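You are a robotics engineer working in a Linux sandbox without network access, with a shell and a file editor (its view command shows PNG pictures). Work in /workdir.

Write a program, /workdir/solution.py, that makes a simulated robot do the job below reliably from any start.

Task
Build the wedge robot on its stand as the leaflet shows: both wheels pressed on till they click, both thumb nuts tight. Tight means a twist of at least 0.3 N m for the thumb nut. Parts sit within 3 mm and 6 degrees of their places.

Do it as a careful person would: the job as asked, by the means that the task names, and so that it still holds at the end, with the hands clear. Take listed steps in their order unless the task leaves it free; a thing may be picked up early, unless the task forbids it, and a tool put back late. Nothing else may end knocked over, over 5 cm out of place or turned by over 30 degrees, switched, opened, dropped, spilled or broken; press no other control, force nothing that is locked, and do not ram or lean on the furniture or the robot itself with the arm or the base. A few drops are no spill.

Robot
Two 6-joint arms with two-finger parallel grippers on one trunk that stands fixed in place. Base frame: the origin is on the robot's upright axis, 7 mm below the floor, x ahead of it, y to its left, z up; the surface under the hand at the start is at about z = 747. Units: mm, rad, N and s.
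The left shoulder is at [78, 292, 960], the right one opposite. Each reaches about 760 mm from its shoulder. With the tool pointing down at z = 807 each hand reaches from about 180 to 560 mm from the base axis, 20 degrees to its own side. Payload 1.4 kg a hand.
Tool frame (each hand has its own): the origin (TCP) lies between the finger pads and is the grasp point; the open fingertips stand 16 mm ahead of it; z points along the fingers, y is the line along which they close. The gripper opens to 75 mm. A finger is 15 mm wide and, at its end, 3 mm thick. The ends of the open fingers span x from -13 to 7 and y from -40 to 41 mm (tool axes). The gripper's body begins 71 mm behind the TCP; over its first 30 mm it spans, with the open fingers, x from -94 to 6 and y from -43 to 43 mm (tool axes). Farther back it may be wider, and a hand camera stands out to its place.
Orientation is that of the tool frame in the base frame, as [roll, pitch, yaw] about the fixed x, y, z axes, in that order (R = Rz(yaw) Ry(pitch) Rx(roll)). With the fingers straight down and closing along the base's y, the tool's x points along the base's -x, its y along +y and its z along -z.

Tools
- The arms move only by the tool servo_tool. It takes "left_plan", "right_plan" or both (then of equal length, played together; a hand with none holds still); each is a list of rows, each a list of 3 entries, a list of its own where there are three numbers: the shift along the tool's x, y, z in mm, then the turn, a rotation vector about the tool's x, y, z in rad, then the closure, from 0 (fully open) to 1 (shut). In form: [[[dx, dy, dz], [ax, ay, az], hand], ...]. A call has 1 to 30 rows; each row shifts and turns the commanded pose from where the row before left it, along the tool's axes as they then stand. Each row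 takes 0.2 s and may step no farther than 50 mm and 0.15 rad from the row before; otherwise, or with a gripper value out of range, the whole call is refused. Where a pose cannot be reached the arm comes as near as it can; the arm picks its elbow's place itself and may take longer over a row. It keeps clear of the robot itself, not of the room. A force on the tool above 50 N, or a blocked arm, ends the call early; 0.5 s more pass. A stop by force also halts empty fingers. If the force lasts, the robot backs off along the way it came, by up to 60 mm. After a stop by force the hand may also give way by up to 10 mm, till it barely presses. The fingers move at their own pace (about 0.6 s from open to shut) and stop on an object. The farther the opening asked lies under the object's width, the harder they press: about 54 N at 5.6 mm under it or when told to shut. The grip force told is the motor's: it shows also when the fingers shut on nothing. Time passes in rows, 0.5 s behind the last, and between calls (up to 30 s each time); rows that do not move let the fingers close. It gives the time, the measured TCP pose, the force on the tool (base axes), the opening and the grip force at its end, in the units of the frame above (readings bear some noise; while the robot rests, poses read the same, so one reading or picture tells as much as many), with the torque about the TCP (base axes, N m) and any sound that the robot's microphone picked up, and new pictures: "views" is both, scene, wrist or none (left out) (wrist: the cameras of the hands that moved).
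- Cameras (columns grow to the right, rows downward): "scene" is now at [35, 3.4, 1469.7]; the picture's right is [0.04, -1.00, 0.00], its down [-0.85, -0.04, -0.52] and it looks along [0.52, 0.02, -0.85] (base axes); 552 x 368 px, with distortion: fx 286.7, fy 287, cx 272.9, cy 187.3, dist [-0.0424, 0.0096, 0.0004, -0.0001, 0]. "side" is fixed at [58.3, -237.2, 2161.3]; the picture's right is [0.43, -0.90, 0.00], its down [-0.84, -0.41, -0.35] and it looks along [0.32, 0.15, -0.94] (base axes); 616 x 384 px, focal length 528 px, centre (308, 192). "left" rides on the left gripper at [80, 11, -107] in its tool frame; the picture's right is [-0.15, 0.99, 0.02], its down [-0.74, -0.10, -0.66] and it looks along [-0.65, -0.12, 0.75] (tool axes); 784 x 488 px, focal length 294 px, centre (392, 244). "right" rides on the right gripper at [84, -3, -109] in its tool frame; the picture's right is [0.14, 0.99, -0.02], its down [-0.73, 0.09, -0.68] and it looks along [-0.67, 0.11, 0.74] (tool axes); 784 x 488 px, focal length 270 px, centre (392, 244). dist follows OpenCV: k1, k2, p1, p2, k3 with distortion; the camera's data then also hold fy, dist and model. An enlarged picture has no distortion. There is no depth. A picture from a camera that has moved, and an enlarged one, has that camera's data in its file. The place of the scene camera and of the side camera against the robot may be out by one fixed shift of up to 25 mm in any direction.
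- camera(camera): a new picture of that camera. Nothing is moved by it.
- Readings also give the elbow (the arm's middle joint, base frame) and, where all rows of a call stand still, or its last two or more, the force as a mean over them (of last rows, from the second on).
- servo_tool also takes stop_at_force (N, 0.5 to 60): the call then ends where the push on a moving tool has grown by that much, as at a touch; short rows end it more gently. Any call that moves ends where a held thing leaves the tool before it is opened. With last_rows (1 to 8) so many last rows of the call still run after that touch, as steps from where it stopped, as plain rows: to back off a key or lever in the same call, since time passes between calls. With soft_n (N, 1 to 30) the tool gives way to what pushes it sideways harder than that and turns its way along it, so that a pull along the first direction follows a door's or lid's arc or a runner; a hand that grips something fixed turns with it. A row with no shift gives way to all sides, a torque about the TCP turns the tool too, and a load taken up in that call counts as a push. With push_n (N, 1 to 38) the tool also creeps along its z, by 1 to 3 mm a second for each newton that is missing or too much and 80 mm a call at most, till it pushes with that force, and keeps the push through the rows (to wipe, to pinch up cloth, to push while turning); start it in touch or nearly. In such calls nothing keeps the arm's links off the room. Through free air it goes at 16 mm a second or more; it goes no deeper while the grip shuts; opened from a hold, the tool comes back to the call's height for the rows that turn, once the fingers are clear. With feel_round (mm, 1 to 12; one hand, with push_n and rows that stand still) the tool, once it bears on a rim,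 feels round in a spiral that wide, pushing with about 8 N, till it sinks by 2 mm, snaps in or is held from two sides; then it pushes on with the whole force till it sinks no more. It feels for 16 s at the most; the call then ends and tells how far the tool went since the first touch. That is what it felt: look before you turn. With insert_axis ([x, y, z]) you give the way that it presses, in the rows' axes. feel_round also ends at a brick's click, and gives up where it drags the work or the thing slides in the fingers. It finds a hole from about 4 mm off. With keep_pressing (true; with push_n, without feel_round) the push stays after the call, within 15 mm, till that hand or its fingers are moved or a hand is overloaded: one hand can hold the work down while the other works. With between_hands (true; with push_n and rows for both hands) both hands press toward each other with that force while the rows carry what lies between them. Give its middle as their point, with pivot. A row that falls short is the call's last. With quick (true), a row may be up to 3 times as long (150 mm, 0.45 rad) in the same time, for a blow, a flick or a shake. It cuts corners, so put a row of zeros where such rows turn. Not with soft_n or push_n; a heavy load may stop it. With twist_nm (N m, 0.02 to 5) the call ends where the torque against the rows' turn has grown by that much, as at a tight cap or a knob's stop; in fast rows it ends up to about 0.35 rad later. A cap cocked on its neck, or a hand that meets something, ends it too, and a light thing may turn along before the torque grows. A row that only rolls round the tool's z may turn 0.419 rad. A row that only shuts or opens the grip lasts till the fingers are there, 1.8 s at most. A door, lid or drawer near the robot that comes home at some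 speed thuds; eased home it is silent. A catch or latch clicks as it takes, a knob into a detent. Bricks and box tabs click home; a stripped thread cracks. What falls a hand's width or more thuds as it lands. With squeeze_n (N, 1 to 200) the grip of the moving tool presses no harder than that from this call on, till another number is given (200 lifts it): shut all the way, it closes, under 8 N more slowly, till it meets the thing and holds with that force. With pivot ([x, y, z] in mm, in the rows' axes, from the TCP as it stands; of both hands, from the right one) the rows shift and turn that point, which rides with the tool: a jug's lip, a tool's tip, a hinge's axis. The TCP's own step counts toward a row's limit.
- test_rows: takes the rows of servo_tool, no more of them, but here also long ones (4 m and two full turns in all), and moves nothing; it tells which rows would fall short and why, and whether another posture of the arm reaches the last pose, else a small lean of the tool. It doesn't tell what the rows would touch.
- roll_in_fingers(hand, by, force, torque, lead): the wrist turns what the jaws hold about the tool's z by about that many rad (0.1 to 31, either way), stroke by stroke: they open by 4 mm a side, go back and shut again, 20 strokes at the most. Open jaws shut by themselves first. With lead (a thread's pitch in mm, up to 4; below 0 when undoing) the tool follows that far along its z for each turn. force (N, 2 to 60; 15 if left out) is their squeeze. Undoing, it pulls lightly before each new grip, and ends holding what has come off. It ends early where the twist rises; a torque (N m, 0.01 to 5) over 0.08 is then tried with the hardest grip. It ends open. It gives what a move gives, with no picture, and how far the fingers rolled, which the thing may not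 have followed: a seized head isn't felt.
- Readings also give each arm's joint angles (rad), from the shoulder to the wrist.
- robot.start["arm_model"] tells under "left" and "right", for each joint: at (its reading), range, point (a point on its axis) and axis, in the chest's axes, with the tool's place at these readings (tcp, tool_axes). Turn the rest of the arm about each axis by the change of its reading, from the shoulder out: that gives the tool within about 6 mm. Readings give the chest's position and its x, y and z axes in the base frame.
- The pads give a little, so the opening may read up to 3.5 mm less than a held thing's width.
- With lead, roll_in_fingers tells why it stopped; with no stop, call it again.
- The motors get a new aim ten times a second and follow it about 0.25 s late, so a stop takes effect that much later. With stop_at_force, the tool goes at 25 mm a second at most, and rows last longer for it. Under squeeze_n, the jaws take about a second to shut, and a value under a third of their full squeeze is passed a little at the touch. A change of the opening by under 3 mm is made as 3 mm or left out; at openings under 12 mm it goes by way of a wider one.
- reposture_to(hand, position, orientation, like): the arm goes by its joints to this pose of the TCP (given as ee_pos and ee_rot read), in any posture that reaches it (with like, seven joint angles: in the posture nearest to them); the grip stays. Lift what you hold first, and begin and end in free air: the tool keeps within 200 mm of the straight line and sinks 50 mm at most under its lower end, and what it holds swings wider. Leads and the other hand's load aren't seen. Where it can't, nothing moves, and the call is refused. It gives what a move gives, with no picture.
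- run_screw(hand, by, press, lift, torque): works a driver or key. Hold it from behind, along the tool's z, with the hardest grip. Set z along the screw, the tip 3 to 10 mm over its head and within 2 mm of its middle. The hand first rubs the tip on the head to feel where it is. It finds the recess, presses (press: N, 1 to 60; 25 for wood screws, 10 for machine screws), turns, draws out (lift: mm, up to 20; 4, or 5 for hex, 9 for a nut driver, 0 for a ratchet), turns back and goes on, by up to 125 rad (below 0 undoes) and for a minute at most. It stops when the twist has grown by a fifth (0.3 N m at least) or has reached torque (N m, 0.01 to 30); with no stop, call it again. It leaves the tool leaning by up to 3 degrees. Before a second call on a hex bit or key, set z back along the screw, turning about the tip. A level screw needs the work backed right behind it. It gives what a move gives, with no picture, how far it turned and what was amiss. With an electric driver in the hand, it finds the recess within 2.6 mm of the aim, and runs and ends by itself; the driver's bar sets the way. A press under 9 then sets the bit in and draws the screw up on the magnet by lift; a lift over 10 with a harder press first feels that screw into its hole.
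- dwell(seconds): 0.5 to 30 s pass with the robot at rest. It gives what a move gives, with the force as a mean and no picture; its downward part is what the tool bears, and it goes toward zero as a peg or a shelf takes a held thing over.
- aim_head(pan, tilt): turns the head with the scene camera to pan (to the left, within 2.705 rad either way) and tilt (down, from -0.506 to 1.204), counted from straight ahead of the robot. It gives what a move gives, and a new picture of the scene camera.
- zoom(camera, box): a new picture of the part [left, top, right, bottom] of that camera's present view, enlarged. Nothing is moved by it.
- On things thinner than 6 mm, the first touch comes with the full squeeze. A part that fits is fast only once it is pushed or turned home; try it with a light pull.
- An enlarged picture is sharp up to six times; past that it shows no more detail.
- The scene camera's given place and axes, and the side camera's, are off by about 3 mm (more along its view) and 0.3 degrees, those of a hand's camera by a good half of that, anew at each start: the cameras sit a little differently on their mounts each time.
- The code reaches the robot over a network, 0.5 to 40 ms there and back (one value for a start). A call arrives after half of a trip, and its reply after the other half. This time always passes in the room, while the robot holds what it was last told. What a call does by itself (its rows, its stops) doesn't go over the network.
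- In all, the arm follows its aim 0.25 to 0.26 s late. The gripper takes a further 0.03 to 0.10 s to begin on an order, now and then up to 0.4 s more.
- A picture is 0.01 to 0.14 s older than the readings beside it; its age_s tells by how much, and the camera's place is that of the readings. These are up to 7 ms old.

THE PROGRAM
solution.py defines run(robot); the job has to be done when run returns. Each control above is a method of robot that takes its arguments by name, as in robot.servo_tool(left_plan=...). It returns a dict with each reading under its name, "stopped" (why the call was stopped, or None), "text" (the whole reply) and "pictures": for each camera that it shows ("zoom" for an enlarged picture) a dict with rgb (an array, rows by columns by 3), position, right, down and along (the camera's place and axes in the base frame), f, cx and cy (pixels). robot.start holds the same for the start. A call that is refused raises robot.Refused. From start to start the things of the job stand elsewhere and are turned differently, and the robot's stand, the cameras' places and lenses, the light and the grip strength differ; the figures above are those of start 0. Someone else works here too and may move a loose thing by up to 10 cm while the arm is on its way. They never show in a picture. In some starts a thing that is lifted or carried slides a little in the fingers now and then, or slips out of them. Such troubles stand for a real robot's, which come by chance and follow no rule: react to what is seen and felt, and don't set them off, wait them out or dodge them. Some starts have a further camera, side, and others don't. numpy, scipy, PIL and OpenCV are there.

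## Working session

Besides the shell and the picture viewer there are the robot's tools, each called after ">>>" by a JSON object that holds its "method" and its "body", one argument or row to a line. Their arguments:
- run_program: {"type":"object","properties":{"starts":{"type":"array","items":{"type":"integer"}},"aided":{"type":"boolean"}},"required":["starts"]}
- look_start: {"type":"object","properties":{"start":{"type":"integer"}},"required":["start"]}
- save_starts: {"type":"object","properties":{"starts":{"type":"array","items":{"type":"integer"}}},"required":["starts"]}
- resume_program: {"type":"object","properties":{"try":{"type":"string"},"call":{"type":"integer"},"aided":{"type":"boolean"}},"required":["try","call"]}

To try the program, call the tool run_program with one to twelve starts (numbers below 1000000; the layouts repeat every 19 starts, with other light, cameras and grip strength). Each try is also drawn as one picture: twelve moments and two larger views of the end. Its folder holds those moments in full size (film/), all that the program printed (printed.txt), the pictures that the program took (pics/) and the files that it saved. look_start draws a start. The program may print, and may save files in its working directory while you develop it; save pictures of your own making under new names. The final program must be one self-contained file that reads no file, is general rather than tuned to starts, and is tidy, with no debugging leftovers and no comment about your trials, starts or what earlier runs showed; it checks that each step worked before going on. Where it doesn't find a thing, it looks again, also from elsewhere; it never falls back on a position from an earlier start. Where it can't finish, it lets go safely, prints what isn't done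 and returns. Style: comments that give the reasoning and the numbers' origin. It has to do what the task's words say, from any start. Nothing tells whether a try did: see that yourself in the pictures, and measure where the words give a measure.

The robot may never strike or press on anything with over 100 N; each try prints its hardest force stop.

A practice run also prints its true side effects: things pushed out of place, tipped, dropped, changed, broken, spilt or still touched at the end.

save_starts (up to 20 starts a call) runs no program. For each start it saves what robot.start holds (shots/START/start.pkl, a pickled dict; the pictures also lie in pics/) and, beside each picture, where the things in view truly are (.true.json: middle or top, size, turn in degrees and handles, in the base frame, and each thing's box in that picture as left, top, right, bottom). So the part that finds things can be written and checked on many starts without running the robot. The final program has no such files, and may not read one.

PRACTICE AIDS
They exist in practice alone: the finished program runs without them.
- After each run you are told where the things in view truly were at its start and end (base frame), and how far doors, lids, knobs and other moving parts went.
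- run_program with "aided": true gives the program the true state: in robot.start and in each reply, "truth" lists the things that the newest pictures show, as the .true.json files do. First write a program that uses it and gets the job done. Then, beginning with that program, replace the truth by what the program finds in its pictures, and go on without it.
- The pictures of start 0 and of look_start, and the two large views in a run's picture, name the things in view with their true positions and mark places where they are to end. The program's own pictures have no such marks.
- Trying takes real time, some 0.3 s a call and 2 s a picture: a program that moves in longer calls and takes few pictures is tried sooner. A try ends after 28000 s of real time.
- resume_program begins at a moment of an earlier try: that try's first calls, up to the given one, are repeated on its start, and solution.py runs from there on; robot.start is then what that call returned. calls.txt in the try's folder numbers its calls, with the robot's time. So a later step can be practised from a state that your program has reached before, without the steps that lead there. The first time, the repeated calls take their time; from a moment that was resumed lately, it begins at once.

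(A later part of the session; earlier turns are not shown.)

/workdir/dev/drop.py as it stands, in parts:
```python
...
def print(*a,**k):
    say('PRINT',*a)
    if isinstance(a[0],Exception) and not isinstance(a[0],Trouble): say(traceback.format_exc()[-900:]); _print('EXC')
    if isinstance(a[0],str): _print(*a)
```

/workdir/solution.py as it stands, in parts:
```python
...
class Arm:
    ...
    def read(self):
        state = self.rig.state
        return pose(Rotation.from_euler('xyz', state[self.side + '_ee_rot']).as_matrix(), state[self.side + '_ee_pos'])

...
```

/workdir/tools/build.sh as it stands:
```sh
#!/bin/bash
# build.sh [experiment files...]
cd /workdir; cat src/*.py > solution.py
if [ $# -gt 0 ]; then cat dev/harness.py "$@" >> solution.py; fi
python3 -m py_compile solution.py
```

View /workdir/tmp/b.png

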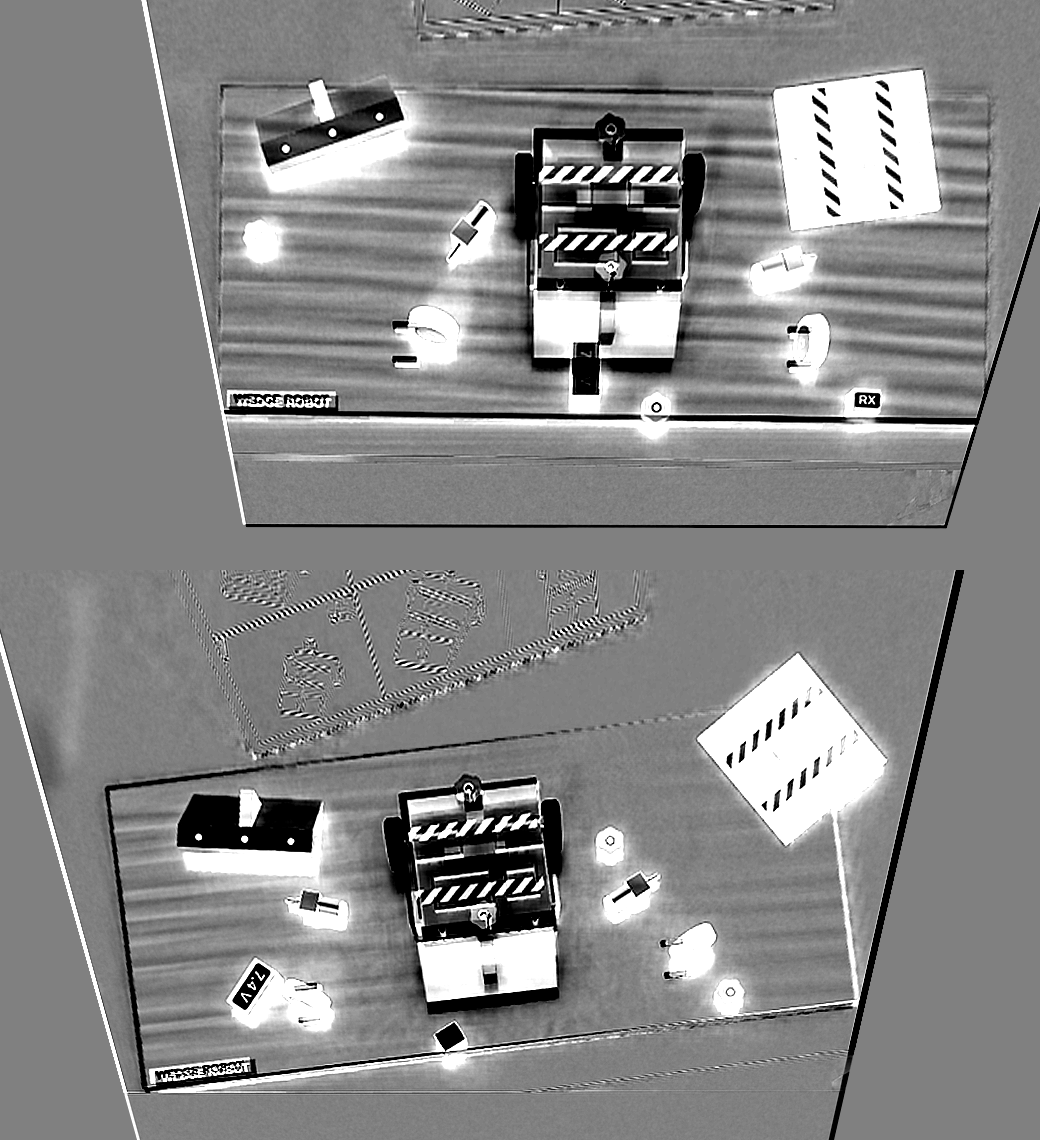

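View /workdir/tmp/a.png

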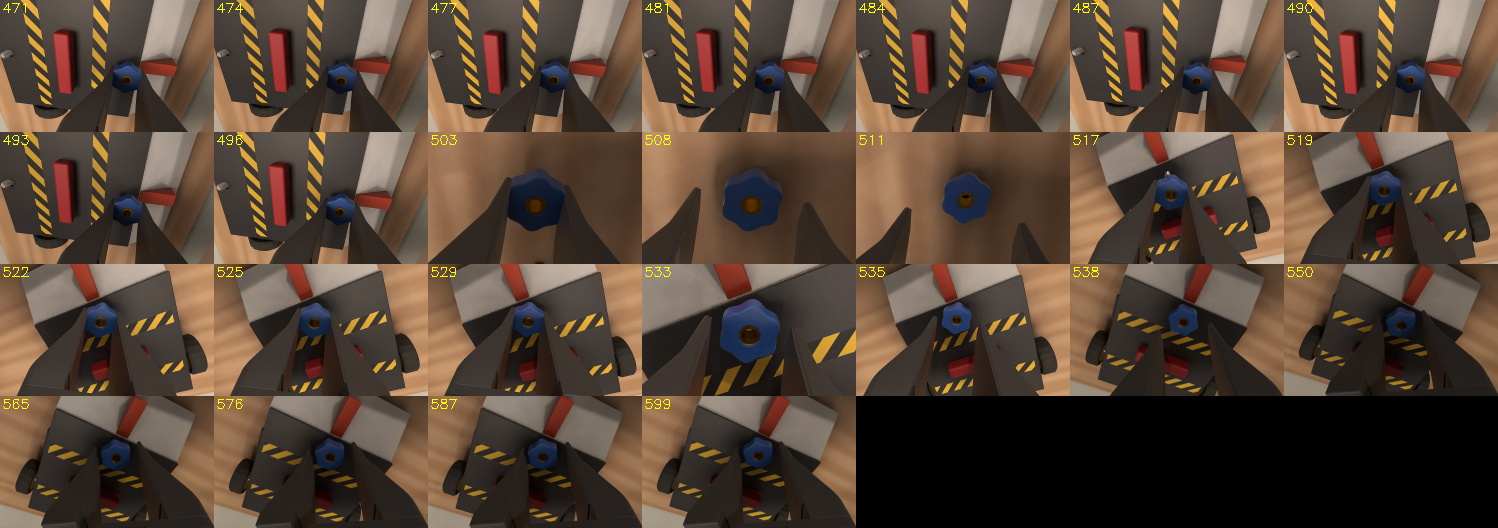

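```bash
cd /workdir && tools/build.sh && cp solution.py tmp/clean_053.py && awk 'length>120' solution.py; tail -2 solution.py; grep -c "pickle\|truth" solution.py
```

```text
    left = [kind.name for kind, _ in builder.open_seats()]
    print(f"Not done: {', '.join(left)}." if left else 'The wedge robot is built.')
0
```

>>> {"method": "run_program", "body": {
  "starts": [620,621,622,623,624,625,626,627,628,629,630,631]
}}

```text
start 620: the program ran to its end; ended at 2447 s after 1099 calls; force stops 0; side effects: none; picture: runs/053_start620/film.png
truly, at the start (base frame, mm): gear motor middle [369.0, 196.0, 760.0], turned -102.0 degrees; gear motor middle [383.0, -119.0, 760.0], turned -57.0 degrees; battery pack middle [287.0, 256.0, 760.0], turned 146.0 degrees; radio receiver middle [238.0, 63.0, 759.0], turned -58.0 degrees; front ramp middle [449.0, 258.0, 765.0], turned 87.0 degrees; top plate middle [529.0, -279.0, 760.0], turned 130.0 degrees; robot wheel middle [275.0, 202.0, 772.0], turned -113.0 degrees; robot wheel middle [327.0, -175.0, 772.0], turned 118.0 degrees; thumb nut middle [432.0, -96.0, 757.0], turned 1.0 degrees; thumb nut middle [282.0, -214.0, 757.0], turned 150.0 degrees; robot chassis middle [395.0, 30.0, 788.0], turned -83.0 degrees; wedge work board middle [386.0, 29.0, 758.0], turned -83.0 degrees; wedge robot leaflet middle [690.0, 96.0, 874.0], turned -70.0 degrees
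truly, at the end (base frame, mm): gear motor middle [418.0, 84.0, 782.0], turned 14.0 degrees; gear motor middle [431.0, -12.0, 782.0], turned -174.0 degrees; battery pack middle [376.0, 50.0, 782.0], turned 97.0 degrees; radio receiver middle [383.0, -6.0, 781.0], turned 98.0 degrees; front ramp middle [311.0, 22.0, 780.0], turned -83.0 degrees; top plate middle [393.0, 32.0, 804.0], turned -83.0 degrees; robot wheel middle [415.0, 110.0, 782.0], turned 8.0 degrees; robot wheel middle [434.0, -38.0, 782.0], turned 7.0 degrees; thumb nut middle [451.0, 39.0, 805.0], turned -138.0 degrees; thumb nut middle [335.0, 24.0, 805.0], turned 151.0 degrees
the wheel does not find its seat
the wheel does not find its seat
the wheel does not find its seat
the wheel does not find its seat
The wedge robot is built.

start 621: the program ran to its end; ended at 1559 s after 784 calls; force stops 0; side effects: none; picture: runs/053_start621/film.png
truly, at the start (base frame, mm): gear motor middle [370.0, 251.0, 752.0], turned 34.0 degrees; gear motor middle [448.0, -76.0, 752.0], turned -83.0 degrees; battery pack middle [321.0, 47.0, 752.0], turned -99.0 degrees; radio receiver middle [293.0, 360.0, 751.0], turned -132.0 degrees; front ramp middle [497.0, 346.0, 757.0], turned -108.0 degrees; top plate middle [597.0, -184.0, 752.0], turned 61.0 degrees; robot wheel middle [297.0, 254.0, 764.0], turned 97.0 degrees; robot wheel middle [369.0, -93.0, 764.0], turned -87.0 degrees; thumb nut middle [460.0, -266.0, 749.0], turned -128.0 degrees; thumb nut middle [354.0, -35.0, 749.0], turned 97.0 degrees; robot chassis middle [432.0, 95.0, 781.0], turned -79.0 degrees; wedge work board middle [423.0, 93.0, 750.0], turned -79.0 degrees
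truly, at the end (base frame, mm): gear motor middle [454.0, 151.0, 775.0], turned 15.0 degrees; gear motor middle [474.0, 52.0, 775.0], turned -161.0 degrees; battery pack middle [413.0, 113.0, 775.0], turned -79.0 degrees; radio receiver middle [425.0, 55.0, 774.0], turned 101.0 degrees; front ramp middle [348.0, 79.0, 772.0], turned -79.0 degrees; top plate middle [431.0, 96.0, 798.0], turned 101.0 degrees; robot wheel middle [449.0, 177.0, 775.0], turned -168.0 degrees; robot wheel middle [479.0, 26.0, 775.0], turned 11.0 degrees; thumb nut middle [491.0, 107.0, 798.0], turned 25.0 degrees; thumb nut middle [373.0, 83.0, 798.0], turned -55.0 degrees
the left arm was stopped: stopped in row 4 (left hand): the held thing left the tool; the commanded pose is now the measured one
The wedge robot is built.

start 622: the program ran to its end; ended at 1923 s after 972 calls; force stops 0; side effects: none; picture: runs/053_start622/film.png
truly, at the start (base frame, mm): gear motor middle [367.0, 102.0, 751.0], turned 119.0 degrees; gear motor middle [546.0, -138.0, 751.0], turned -90.0 degrees; battery pack middle [333.0, 177.0, 751.0], turned 123.0 degrees; radio receiver middle [446.0, -151.0, 750.0], turned -178.0 degrees; front ramp middle [435.0, 177.0, 756.0], turned 145.0 degrees; top plate middle [736.0, -227.0, 751.0], turned -70.0 degrees; robot wheel middle [288.0, 101.0, 763.0], turned 115.0 degrees; robot wheel middle [483.0, -233.0, 763.0], turned -150.0 degrees; thumb nut middle [484.0, -285.0, 748.0], turned -19.0 degrees; thumb nut middle [335.0, 11.0, 748.0], turned -69.0 degrees; robot chassis middle [473.0, -15.0, 781.0], turned -60.0 degrees; wedge work board middle [464.0, -20.0, 749.0], turned -60.0 degrees; wedge robot leaflet middle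 [733.0, 163.0, 864.0], turned -57.0 degrees
truly, at the end (base frame, mm): gear motor middle [527.0, -41.0, 774.0], turned -149.0 degrees; gear motor middle [476.0, 46.0, 774.0], turned -26.0 degrees; battery pack middle [449.0, -3.0, 774.0], turned 120.0 degrees; radio receiver middle [479.0, -55.0, 773.0], turned -60.0 degrees; front ramp middle [399.0, -57.0, 771.0], turned -60.0 degrees; top plate middle [472.0, -14.0, 797.0], turned 120.0 degrees; robot wheel middle [540.0, -64.0, 774.0], turned -150.0 degrees; robot wheel middle [462.0, 69.0, 774.0], turned 30.0 degrees; thumb nut middle [526.0, 16.0, 798.0], turned 160.0 degrees; thumb nut middle [421.0, -45.0, 798.0], turned -97.0 degrees
The wedge robot is built.

start 623: the program ran to its end; ended at 1855 s after 944 calls; force stops 0; side effects: none; picture: runs/053_start623/film.png
truly, at the start (base frame, mm): gear motor middle [331.0, 118.0, 756.0], turned -49.0 degrees; gear motor middle [328.0, -148.0, 756.0], turned -174.0 degrees; battery pack middle [225.0, 43.0, 756.0], turned -53.0 degrees; radio receiver middle [263.0, -322.0, 755.0], turned 160.0 degrees; front ramp middle [420.0, 194.0, 761.0], turned -84.0 degrees; top plate middle [473.0, -311.0, 756.0], turned 155.0 degrees; robot wheel middle [246.0, 175.0, 768.0], turned 90.0 degrees; robot wheel middle [240.0, -194.0, 768.0], turned -93.0 degrees; thumb nut middle [198.0, -335.0, 753.0], turned -19.0 degrees; thumb nut middle [236.0, 281.0, 753.0], turned 115.0 degrees; robot chassis middle [340.0, -5.0, 785.0], turned -90.0 degrees; wedge work board middle [330.0, -5.0, 754.0], turned -90.0 degrees; wedge robot leaflet middle [658.0, -83.0, 870.0], turned -90.0 degrees
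truly, at the end (base frame, mm): gear motor middle [371.0, 44.0, 779.0], turned -3.0 degrees; gear motor middle [371.0, -54.0, 779.0], turned -111.0 degrees; battery pack middle [324.0, 16.0, 778.0], turned -90.0 degrees; radio receiver middle [324.0, -42.0, 778.0], turned 90.0 degrees; front ramp middle [255.0, -4.0, 776.0], turned -90.0 degrees; top plate middle [338.0, -4.0, 801.0], turned -90.0 degrees; robot wheel middle [371.0, 70.0, 779.0], turned 0.0 degrees; robot wheel middle [371.0, -81.0, 779.0], turned 0.0 degrees; thumb nut middle [399.0, -5.0, 802.0], turned -102.0 degrees; thumb nut middle [280.0, -4.0, 802.0], turned 118.0 degrees
the battery is not seen in the hand; it is set down as it was gripped
The wedge robot is built.

start 624: the program ran to its end; ended at 1596 s after 804 calls; force stops 0; side effects: none; picture: runs/053_start624/film.png
truly, at the start (base frame, mm): gear motor middle [338.0, 80.0, 763.0], turned -117.0 degrees; gear motor middle [369.0, -225.0, 763.0], turned 7.0 degrees; battery pack middle [233.0, -10.0, 762.0], turned 136.0 degrees; radio receiver middle [379.0, 266.0, 761.0], turned -102.0 degrees; front ramp middle [430.0, 138.0, 768.0], turned -151.0 degrees; top plate middle [471.0, -329.0, 762.0], turned -99.0 degrees; robot wheel middle [274.0, 119.0, 775.0], turned -86.0 degrees; robot wheel middle [292.0, -272.0, 775.0], turned -177.0 degrees; thumb nut middle [226.0, -85.0, 760.0], turned -100.0 degrees; thumb nut middle [254.0, -408.0, 760.0], turned 55.0 degrees; robot chassis middle [382.0, -73.0, 792.0], turned -87.0 degrees; wedge work board middle [372.0, -74.0, 761.0], turned -87.0 degrees
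truly, at the end (base frame, mm): gear motor middle [409.0, -19.0, 786.0], turned 4.0 degrees; gear motor middle [415.0, -120.0, 786.0], turned -170.0 degrees; battery pack middle [363.0, -51.0, 786.0], turned -86.0 degrees; radio receiver middle [366.0, -111.0, 785.0], turned 94.0 degrees; front ramp middle [295.0, -76.0, 783.0], turned -86.0 degrees; top plate middle [381.0, -71.0, 809.0], turned -86.0 degrees; robot wheel middle [407.0, 8.0, 786.0], turned -176.0 degrees; robot wheel middle [417.0, -147.0, 786.0], turned 4.0 degrees; thumb nut middle [319.0, -75.0, 810.0], turned 137.0 degrees; thumb nut middle [440.0, -68.0, 810.0], turned 180.0 degrees
The wedge robot is built.

start 625: the program ran to its end; ended at 1561 s after 774 calls; force stops 0; side effects: none; picture: runs/053_start625/film.png
truly, at the start (base frame, mm): gear motor middle [358.0, 17.0, 765.0], turned -12.0 degrees; gear motor middle [342.0, -251.0, 765.0], turned -154.0 degrees; battery pack middle [223.0, 199.0, 765.0], turned 28.0 degrees; radio receiver middle [372.0, 106.0, 764.0], turned 55.0 degrees; front ramp middle [407.0, 189.0, 770.0], turned 1.0 degrees; top plate middle [403.0, -412.0, 765.0], turned -56.0 degrees; robot wheel middle [274.0, 84.0, 777.0], turned 174.0 degrees; robot wheel middle [239.0, -304.0, 777.0], turned 180.0 degrees; thumb nut middle [233.0, -78.0, 762.0], turned 89.0 degrees; thumb nut middle [240.0, -232.0, 762.0], turned -163.0 degrees; robot chassis middle [354.0, -110.0, 794.0], turned -95.0 degrees; wedge work board middle [345.0, -109.0, 764.0], turned -95.0 degrees; wedge robot leaflet middle [664.0, -158.0, 879.0], turned -90.0 degrees
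truly, at the end (base frame, mm): gear motor middle [393.0, -62.0, 788.0], turned -122.0 degrees; gear motor middle [384.0, -159.0, 788.0], turned 56.0 degrees; battery pack middle [344.0, -86.0, 787.0], turned -96.0 degrees; radio receiver middle [339.0, -143.0, 786.0], turned 84.0 degrees; front ramp middle [275.0, -99.0, 785.0], turned -96.0 degrees; top plate middle [358.0, -108.0, 810.0], turned 84.0 degrees; robot wheel middle [396.0, -36.0, 788.0], turned -6.0 degrees; robot wheel middle [382.0, -185.0, 788.0], turned 176.0 degrees; thumb nut middle [415.0, -113.0, 811.0], turned 141.0 degrees; thumb nut middle [299.0, -102.0, 811.0], turned 110.0 degrees
the left arm was stopped: stopped in row 7 (left hand): the held thing left the tool; the commanded pose is now the measured one
The wedge robot is built.

start 626: the program ran to its end; ended at 1603 s after 769 calls; force stops 0; side effects: none; picture: runs/053_start626/film.png
truly, at the start (base frame, mm): gear motor middle [396.0, 128.0, 768.0], turned 167.0 degrees; gear motor middle [354.0, -144.0, 768.0], turned -35.0 degrees; battery pack middle [393.0, 199.0, 768.0], turned 6.0 degrees; radio receiver middle [286.0, -84.0, 767.0], turned 107.0 degrees; front ramp middle [551.0, 280.0, 773.0], turned -164.0 degrees; top plate middle [438.0, -359.0, 768.0], turned 101.0 degrees; robot wheel middle [316.0, 161.0, 780.0], turned 115.0 degrees; robot wheel middle [287.0, -193.0, 780.0], turned -114.0 degrees; thumb nut middle [297.0, -122.0, 765.0], turned 85.0 degrees; thumb nut middle [298.0, 14.0, 765.0], turned -65.0 degrees; robot chassis middle [397.0, -13.0, 797.0], turned -94.0 degrees; wedge work board middle [388.0, -12.0, 766.0], turned -94.0 degrees
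truly, at the end (base frame, mm): gear motor middle [430.0, 35.0, 791.0], turned 7.0 degrees; gear motor middle [424.0, -63.0, 791.0], turned -174.0 degrees; battery pack middle [382.0, 10.0, 790.0], turned -93.0 degrees; radio receiver middle [379.0, -48.0, 789.0], turned 86.0 degrees; front ramp middle [313.0, -7.0, 788.0], turned -93.0 degrees; top plate middle [396.0, -11.0, 813.0], turned -94.0 degrees; robot wheel middle [432.0, 61.0, 791.0], turned -4.0 degrees; robot wheel middle [423.0, -89.0, 791.0], turned -3.0 degrees; thumb nut middle [337.0, -8.0, 814.0], turned -132.0 degrees; thumb nut middle [454.0, -15.0, 814.0], turned 80.0 degrees
The wedge robot is built.

start 627: the program ran to its end; ended at 1587 s after 782 calls; force stops 0; side effects: none; picture: runs/053_start627/film.png
truly, at the start (base frame, mm): gear motor middle [453.0, 94.0, 766.0], turned 116.0 degrees; gear motor middle [474.0, -191.0, 766.0], turned 36.0 degrees; battery pack middle [311.0, 316.0, 766.0], turned 39.0 degrees; radio receiver middle [305.0, 28.0, 765.0], turned 59.0 degrees; front ramp middle [540.0, 228.0, 771.0], turned -67.0 degrees; top plate middle [602.0, -316.0, 766.0], turned 46.0 degrees; robot wheel middle [346.0, 153.0, 778.0], turned 86.0 degrees; robot wheel middle [413.0, -258.0, 778.0], turned -52.0 degrees; thumb nut middle [468.0, -351.0, 763.0], turned -172.0 degrees; thumb nut middle [477.0, -273.0, 763.0], turned -169.0 degrees; robot chassis middle [478.0, -36.0, 796.0], turned -81.0 degrees; wedge work board middle [468.0, -37.0, 764.0], turned -81.0 degrees
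truly, at the end (base frame, mm): gear motor middle [520.0, -80.0, 789.0], turned 12.0 degrees; gear motor middle [505.0, 20.0, 789.0], turned -171.0 degrees; battery pack middle [462.0, -16.0, 789.0], turned 98.0 degrees; radio receiver middle [471.0, -74.0, 788.0], turned 99.0 degrees; front ramp middle [395.0, -47.0, 786.0], turned -81.0 degrees; top plate middle [481.0, -34.0, 812.0], turned 99.0 degrees; robot wheel middle [501.0, 47.0, 789.0], turned 9.0 degrees; robot wheel middle [524.0, -106.0, 789.0], turned 8.0 degrees; thumb nut middle [540.0, -25.0, 813.0], turned -1.0 degrees; thumb nut middle [420.0, -44.0, 813.0], turned -81.0 degrees
The wedge robot is built.

start 628: the program ran to its end; ended at 1592 s after 791 calls; force stops 0; side effects: none; picture: runs/053_start628/film.png
truly, at the start (base frame, mm): gear motor middle [414.0, 37.0, 755.0], turned -166.0 degrees; gear motor middle [355.0, -273.0, 755.0], turned -8.0 degrees; battery pack middle [431.0, 104.0, 755.0], turned 137.0 degrees; radio receiver middle [181.0, -423.0, 754.0], turned -110.0 degrees; front ramp middle [528.0, 55.0, 760.0], turned 83.0 degrees; top plate middle [421.0, -405.0, 755.0], turned 20.0 degrees; robot wheel middle [341.0, 56.0, 767.0], turned 92.0 degrees; robot wheel middle [258.0, -281.0, 767.0], turned 49.0 degrees; thumb nut middle [267.0, -387.0, 752.0], turned 150.0 degrees; thumb nut middle [384.0, 243.0, 752.0], turned 62.0 degrees; robot chassis middle [401.0, -124.0, 784.0], turned -105.0 degrees; wedge work board middle [392.0, -121.0, 753.0], turned -105.0 degrees; wedge robot leaflet middle [687.0, -307.0, 869.0], turned -115.0 degrees
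truly, at the end (base frame, mm): gear motor middle [444.0, -82.0, 778.0], turned -5.0 degrees; gear motor middle [420.0, -178.0, 778.0], turned 89.0 degrees; battery pack middle [392.0, -99.0, 777.0], turned 75.0 degrees; radio receiver middle [377.0, -155.0, 776.0], turned -104.0 degrees; front ramp middle [321.0, -101.0, 775.0], turned -105.0 degrees; top plate middle [401.0, -122.0, 800.0], turned 76.0 degrees; robot wheel middle [451.0, -57.0, 778.0], turned -14.0 degrees; robot wheel middle [415.0, -204.0, 778.0], turned -12.0 degrees; thumb nut middle [344.0, -108.0, 801.0], turned -25.0 degrees; thumb nut middle [459.0, -137.0, 801.0], turned 123.0 degrees
the right arm was stopped: stopped in row 7 (right hand): the held thing left the tool; the commanded pose is now the measured one
The wedge robot is built.

start 629: the program ran to its end; ended at 1598 s after 806 calls; force stops 0; side effects: none; picture: runs/053_start629/film.png
truly, at the start (base frame, mm): gear motor middle [392.0, 50.0, 757.0], turned 102.0 degrees; gear motor middle [437.0, -214.0, 757.0], turned -100.0 degrees; battery pack middle [358.0, 182.0, 757.0], turned -55.0 degrees; radio receiver middle [388.0, -436.0, 756.0], turned -170.0 degrees; front ramp middle [458.0, 253.0, 762.0], turned -5.0 degrees; top plate middle [524.0, -336.0, 757.0], turned 99.0 degrees; robot wheel middle [287.0, 112.0, 770.0], turned 121.0 degrees; robot wheel middle [341.0, -304.0, 770.0], turned 8.0 degrees; thumb nut middle [363.0, -246.0, 754.0], turned 140.0 degrees; thumb nut middle [244.0, 101.0, 754.0], turned 126.0 degrees; robot chassis middle [419.0, -70.0, 788.0], turned -82.0 degrees; wedge work board middle [409.0, -71.0, 755.0], turned -82.0 degrees
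truly, at the end (base frame, mm): gear motor middle [444.0, -12.0, 781.0], turned -172.0 degrees; gear motor middle [459.0, -115.0, 781.0], turned 4.0 degrees; battery pack middle [399.0, -49.0, 781.0], turned -82.0 degrees; radio receiver middle [408.0, -110.0, 780.0], turned -82.0 degrees; front ramp middle [330.0, -81.0, 778.0], turned -82.0 degrees; top plate middle [418.0, -68.0, 805.0], turned -82.0 degrees; robot wheel middle [463.0, -143.0, 781.0], turned -172.0 degrees; robot wheel middle [440.0, 15.0, 781.0], turned 8.0 degrees; thumb nut middle [356.0, -78.0, 805.0], turned 4.0 degrees; thumb nut middle [480.0, -60.0, 805.0], turned 97.0 degrees
The wedge robot is built.

start 630: the program ran to its end; ended at 1759 s after 805 calls; force stops 0; side effects: none; picture: runs/053_start630/film.png
truly, at the start (base frame, mm): gear motor middle [333.0, -10.0, 751.0], turned 90.0 degrees; gear motor middle [311.0, -312.0, 751.0], turned 100.0 degrees; battery pack middle [376.0, 203.0, 750.0], turned -74.0 degrees; radio receiver middle [333.0, 107.0, 749.0], turned 85.0 degrees; front ramp middle [440.0, -1.0, 756.0], turned 119.0 degrees; top plate middle [368.0, -452.0, 750.0], turned -86.0 degrees; robot wheel middle [266.0, 37.0, 763.0], turned -110.0 degrees; robot wheel middle [244.0, -350.0, 763.0], turned -85.0 degrees; thumb nut middle [220.0, -237.0, 747.0], turned 161.0 degrees; thumb nut middle [268.0, -287.0, 747.0], turned 2.0 degrees; robot chassis middle [354.0, -162.0, 780.0], turned -94.0 degrees; wedge work board middle [344.0, -161.0, 749.0], turned -94.0 degrees; wedge robot leaflet middle [679.0, -99.0, 864.0], turned -104.0 degrees
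truly, at the end (base frame, mm): gear motor middle [390.0, -113.0, 774.0], turned 12.0 degrees; gear motor middle [383.0, -213.0, 774.0], turned -176.0 degrees; battery pack middle [340.0, -139.0, 773.0], turned -94.0 degrees; radio receiver middle [336.0, -198.0, 772.0], turned 86.0 degrees; front ramp middle [269.0, -154.0, 771.0], turned -94.0 degrees; top plate middle [354.0, -160.0, 796.0], turned 86.0 degrees; robot wheel middle [392.0, -86.0, 774.0], turned 176.0 degrees; robot wheel middle [381.0, -240.0, 774.0], turned -4.0 degrees; thumb nut middle [414.0, -165.0, 797.0], turned 168.0 degrees; thumb nut middle [294.0, -156.0, 797.0], turned -78.0 degrees; robot chassis middle [354.0, -161.0, 780.0], turned -94.0 degrees
the wheel does not find its seat
The wedge robot is built.

start 631: the program ran to its end; ended at 1692 s after 828 calls; force stops 0; side effects: none; picture: runs/053_start631/film.png
truly, at the start (base frame, mm): gear motor middle [409.0, 137.0, 754.0], turned -118.0 degrees; gear motor middle [419.0, -168.0, 754.0], turned 122.0 degrees; battery pack middle [338.0, 117.0, 754.0], turned -67.0 degrees; radio receiver middle [305.0, -245.0, 753.0], turned -25.0 degrees; front ramp middle [538.0, 144.0, 759.0], turned -110.0 degrees; top plate middle [527.0, -359.0, 754.0], turned -171.0 degrees; robot wheel middle [341.0, 191.0, 767.0], turned -7.0 degrees; robot wheel middle [330.0, -202.0, 767.0], turned 178.0 degrees; thumb nut middle [264.0, -381.0, 751.0], turned 166.0 degrees; thumb nut middle [435.0, 271.0, 751.0], turned -40.0 degrees; robot chassis middle [439.0, -9.0, 784.0], turned -92.0 degrees; wedge work board middle [429.0, -8.0, 752.0], turned -92.0 degrees
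truly, at the end (base frame, mm): gear motor middle [474.0, 44.0, 778.0], turned 10.0 degrees; gear motor middle [471.0, -60.0, 778.0], turned -177.0 degrees; battery pack middle [424.0, 15.0, 777.0], turned -91.0 degrees; radio receiver middle [422.0, -46.0, 776.0], turned -92.0 degrees; front ramp middle [351.0, -4.0, 775.0], turned -92.0 degrees; top plate middle [438.0, -6.0, 801.0], turned -92.0 degrees; robot wheel middle [475.0, 71.0, 778.0], turned -2.0 degrees; robot wheel middle [471.0, -87.0, 778.0], turned 179.0 degrees; thumb nut middle [501.0, -9.0, 802.0], turned 31.0 degrees; thumb nut middle [377.0, -5.0, 802.0], turned -10.0 degrees
the right arm was stopped: stopped in row 6 (right hand): the held thing left the tool; the commanded pose is now the measured one
the nut is not seen where it was left
the nut is not seen where it was left
The wedge robot is built.
```

```bash
cd /workdir && cmp solution.py tmp/clean_053.py && echo same && wc -l solution.py && python -c "import ast,sys; ast.parse(open('solution.py').read()); print('parses')" && grep -nE "open\(|imwrite|\.save\(|pickle|truth|np\.load|imread" solution.py; ls runs | tail -14; for d in runs/053_start6*; do echo "== $d"; tail -n 4 $d/printed.txt; done
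```

```text
same
2470 solution.py
parses
051_start509
052_start504
053_start620
053_start621
053_start622
053_start623
053_start624
053_start625
053_start626
053_start627
053_start628
053_start629
053_start630
053_start631
== runs/053_start620
the wheel does not find its seat
the wheel does not find its seat
the wheel does not find its seat
The wedge robot is built.
== runs/053_start621
the left arm was stopped: stopped in row 4 (left hand): the held thing left the tool; the commanded pose is now the measured one
The wedge robot is built.
== runs/053_start622
The wedge robot is built.
== runs/053_start623
the battery is not seen in the hand; it is set down as it was gripped
The wedge robot is built.
== runs/053_start624
The wedge robot is built.
== runs/053_start625
the left arm was stopped: stopped in row 7 (left hand): the held thing left the tool; the commanded pose is now the measured one
The wedge robot is built.
== runs/053_start626
The wedge robot is built.
== runs/053_start627
The wedge robot is built.
== runs/053_start628
the right arm was stopped: stopped in row 7 (right hand): the held thing left the tool; the commanded pose is now the measured one
The wedge robot is built.
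== runs/053_start629
The wedge robot is built.
== runs/053_start630
the wheel does not find its seat
The wedge robot is built.
== runs/053_start631
the right arm was stopped: stopped in row 6 (right hand): the held thing left the tool; the commanded pose is now the measured one
the nut is not seen where it was left
the nut is not seen where it was left
The wedge robot is built.
```

View /workdir/runs/053_start631/film.png

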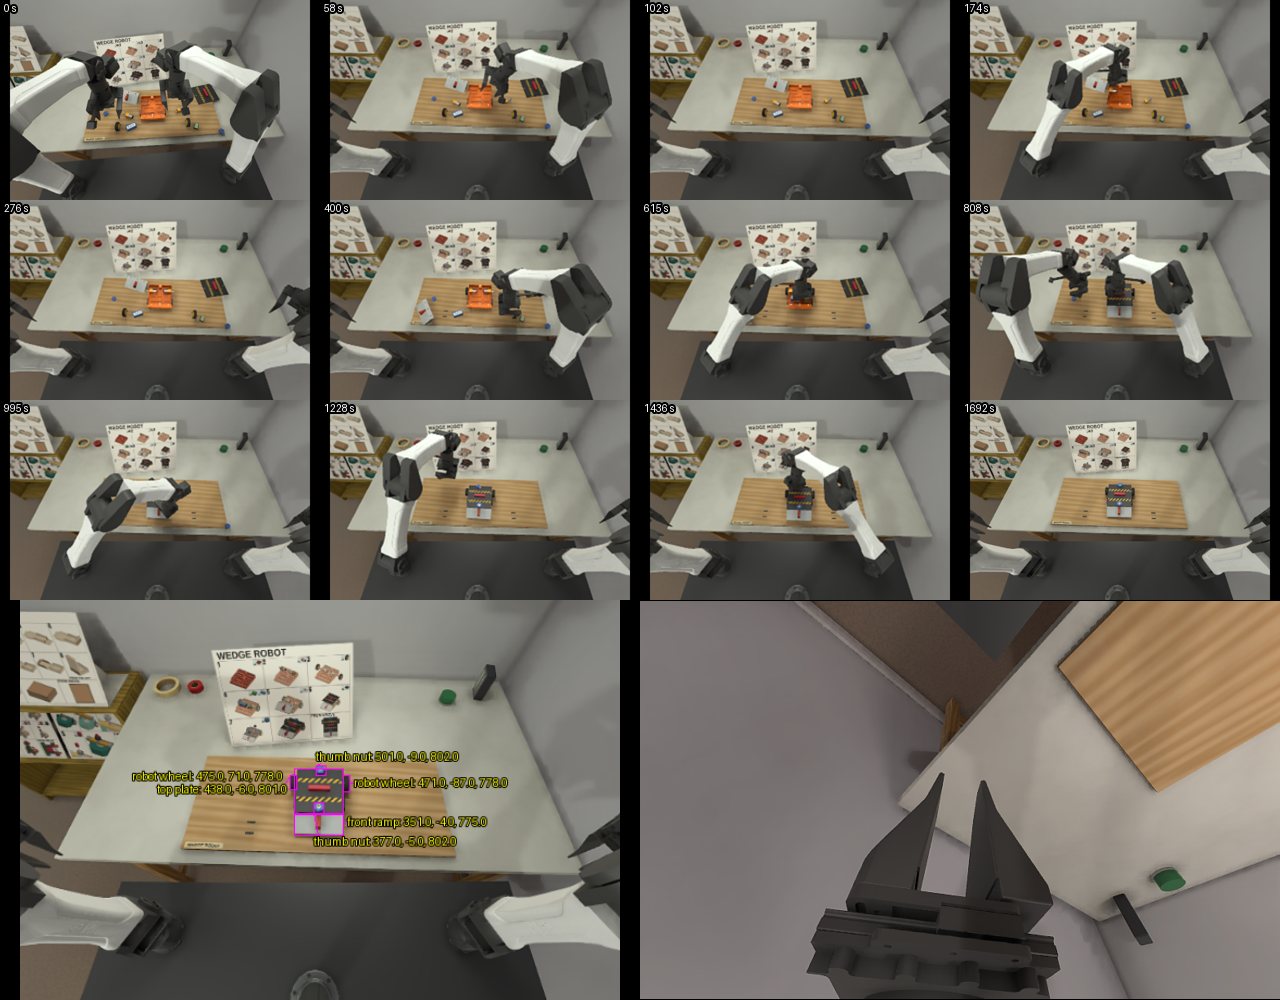

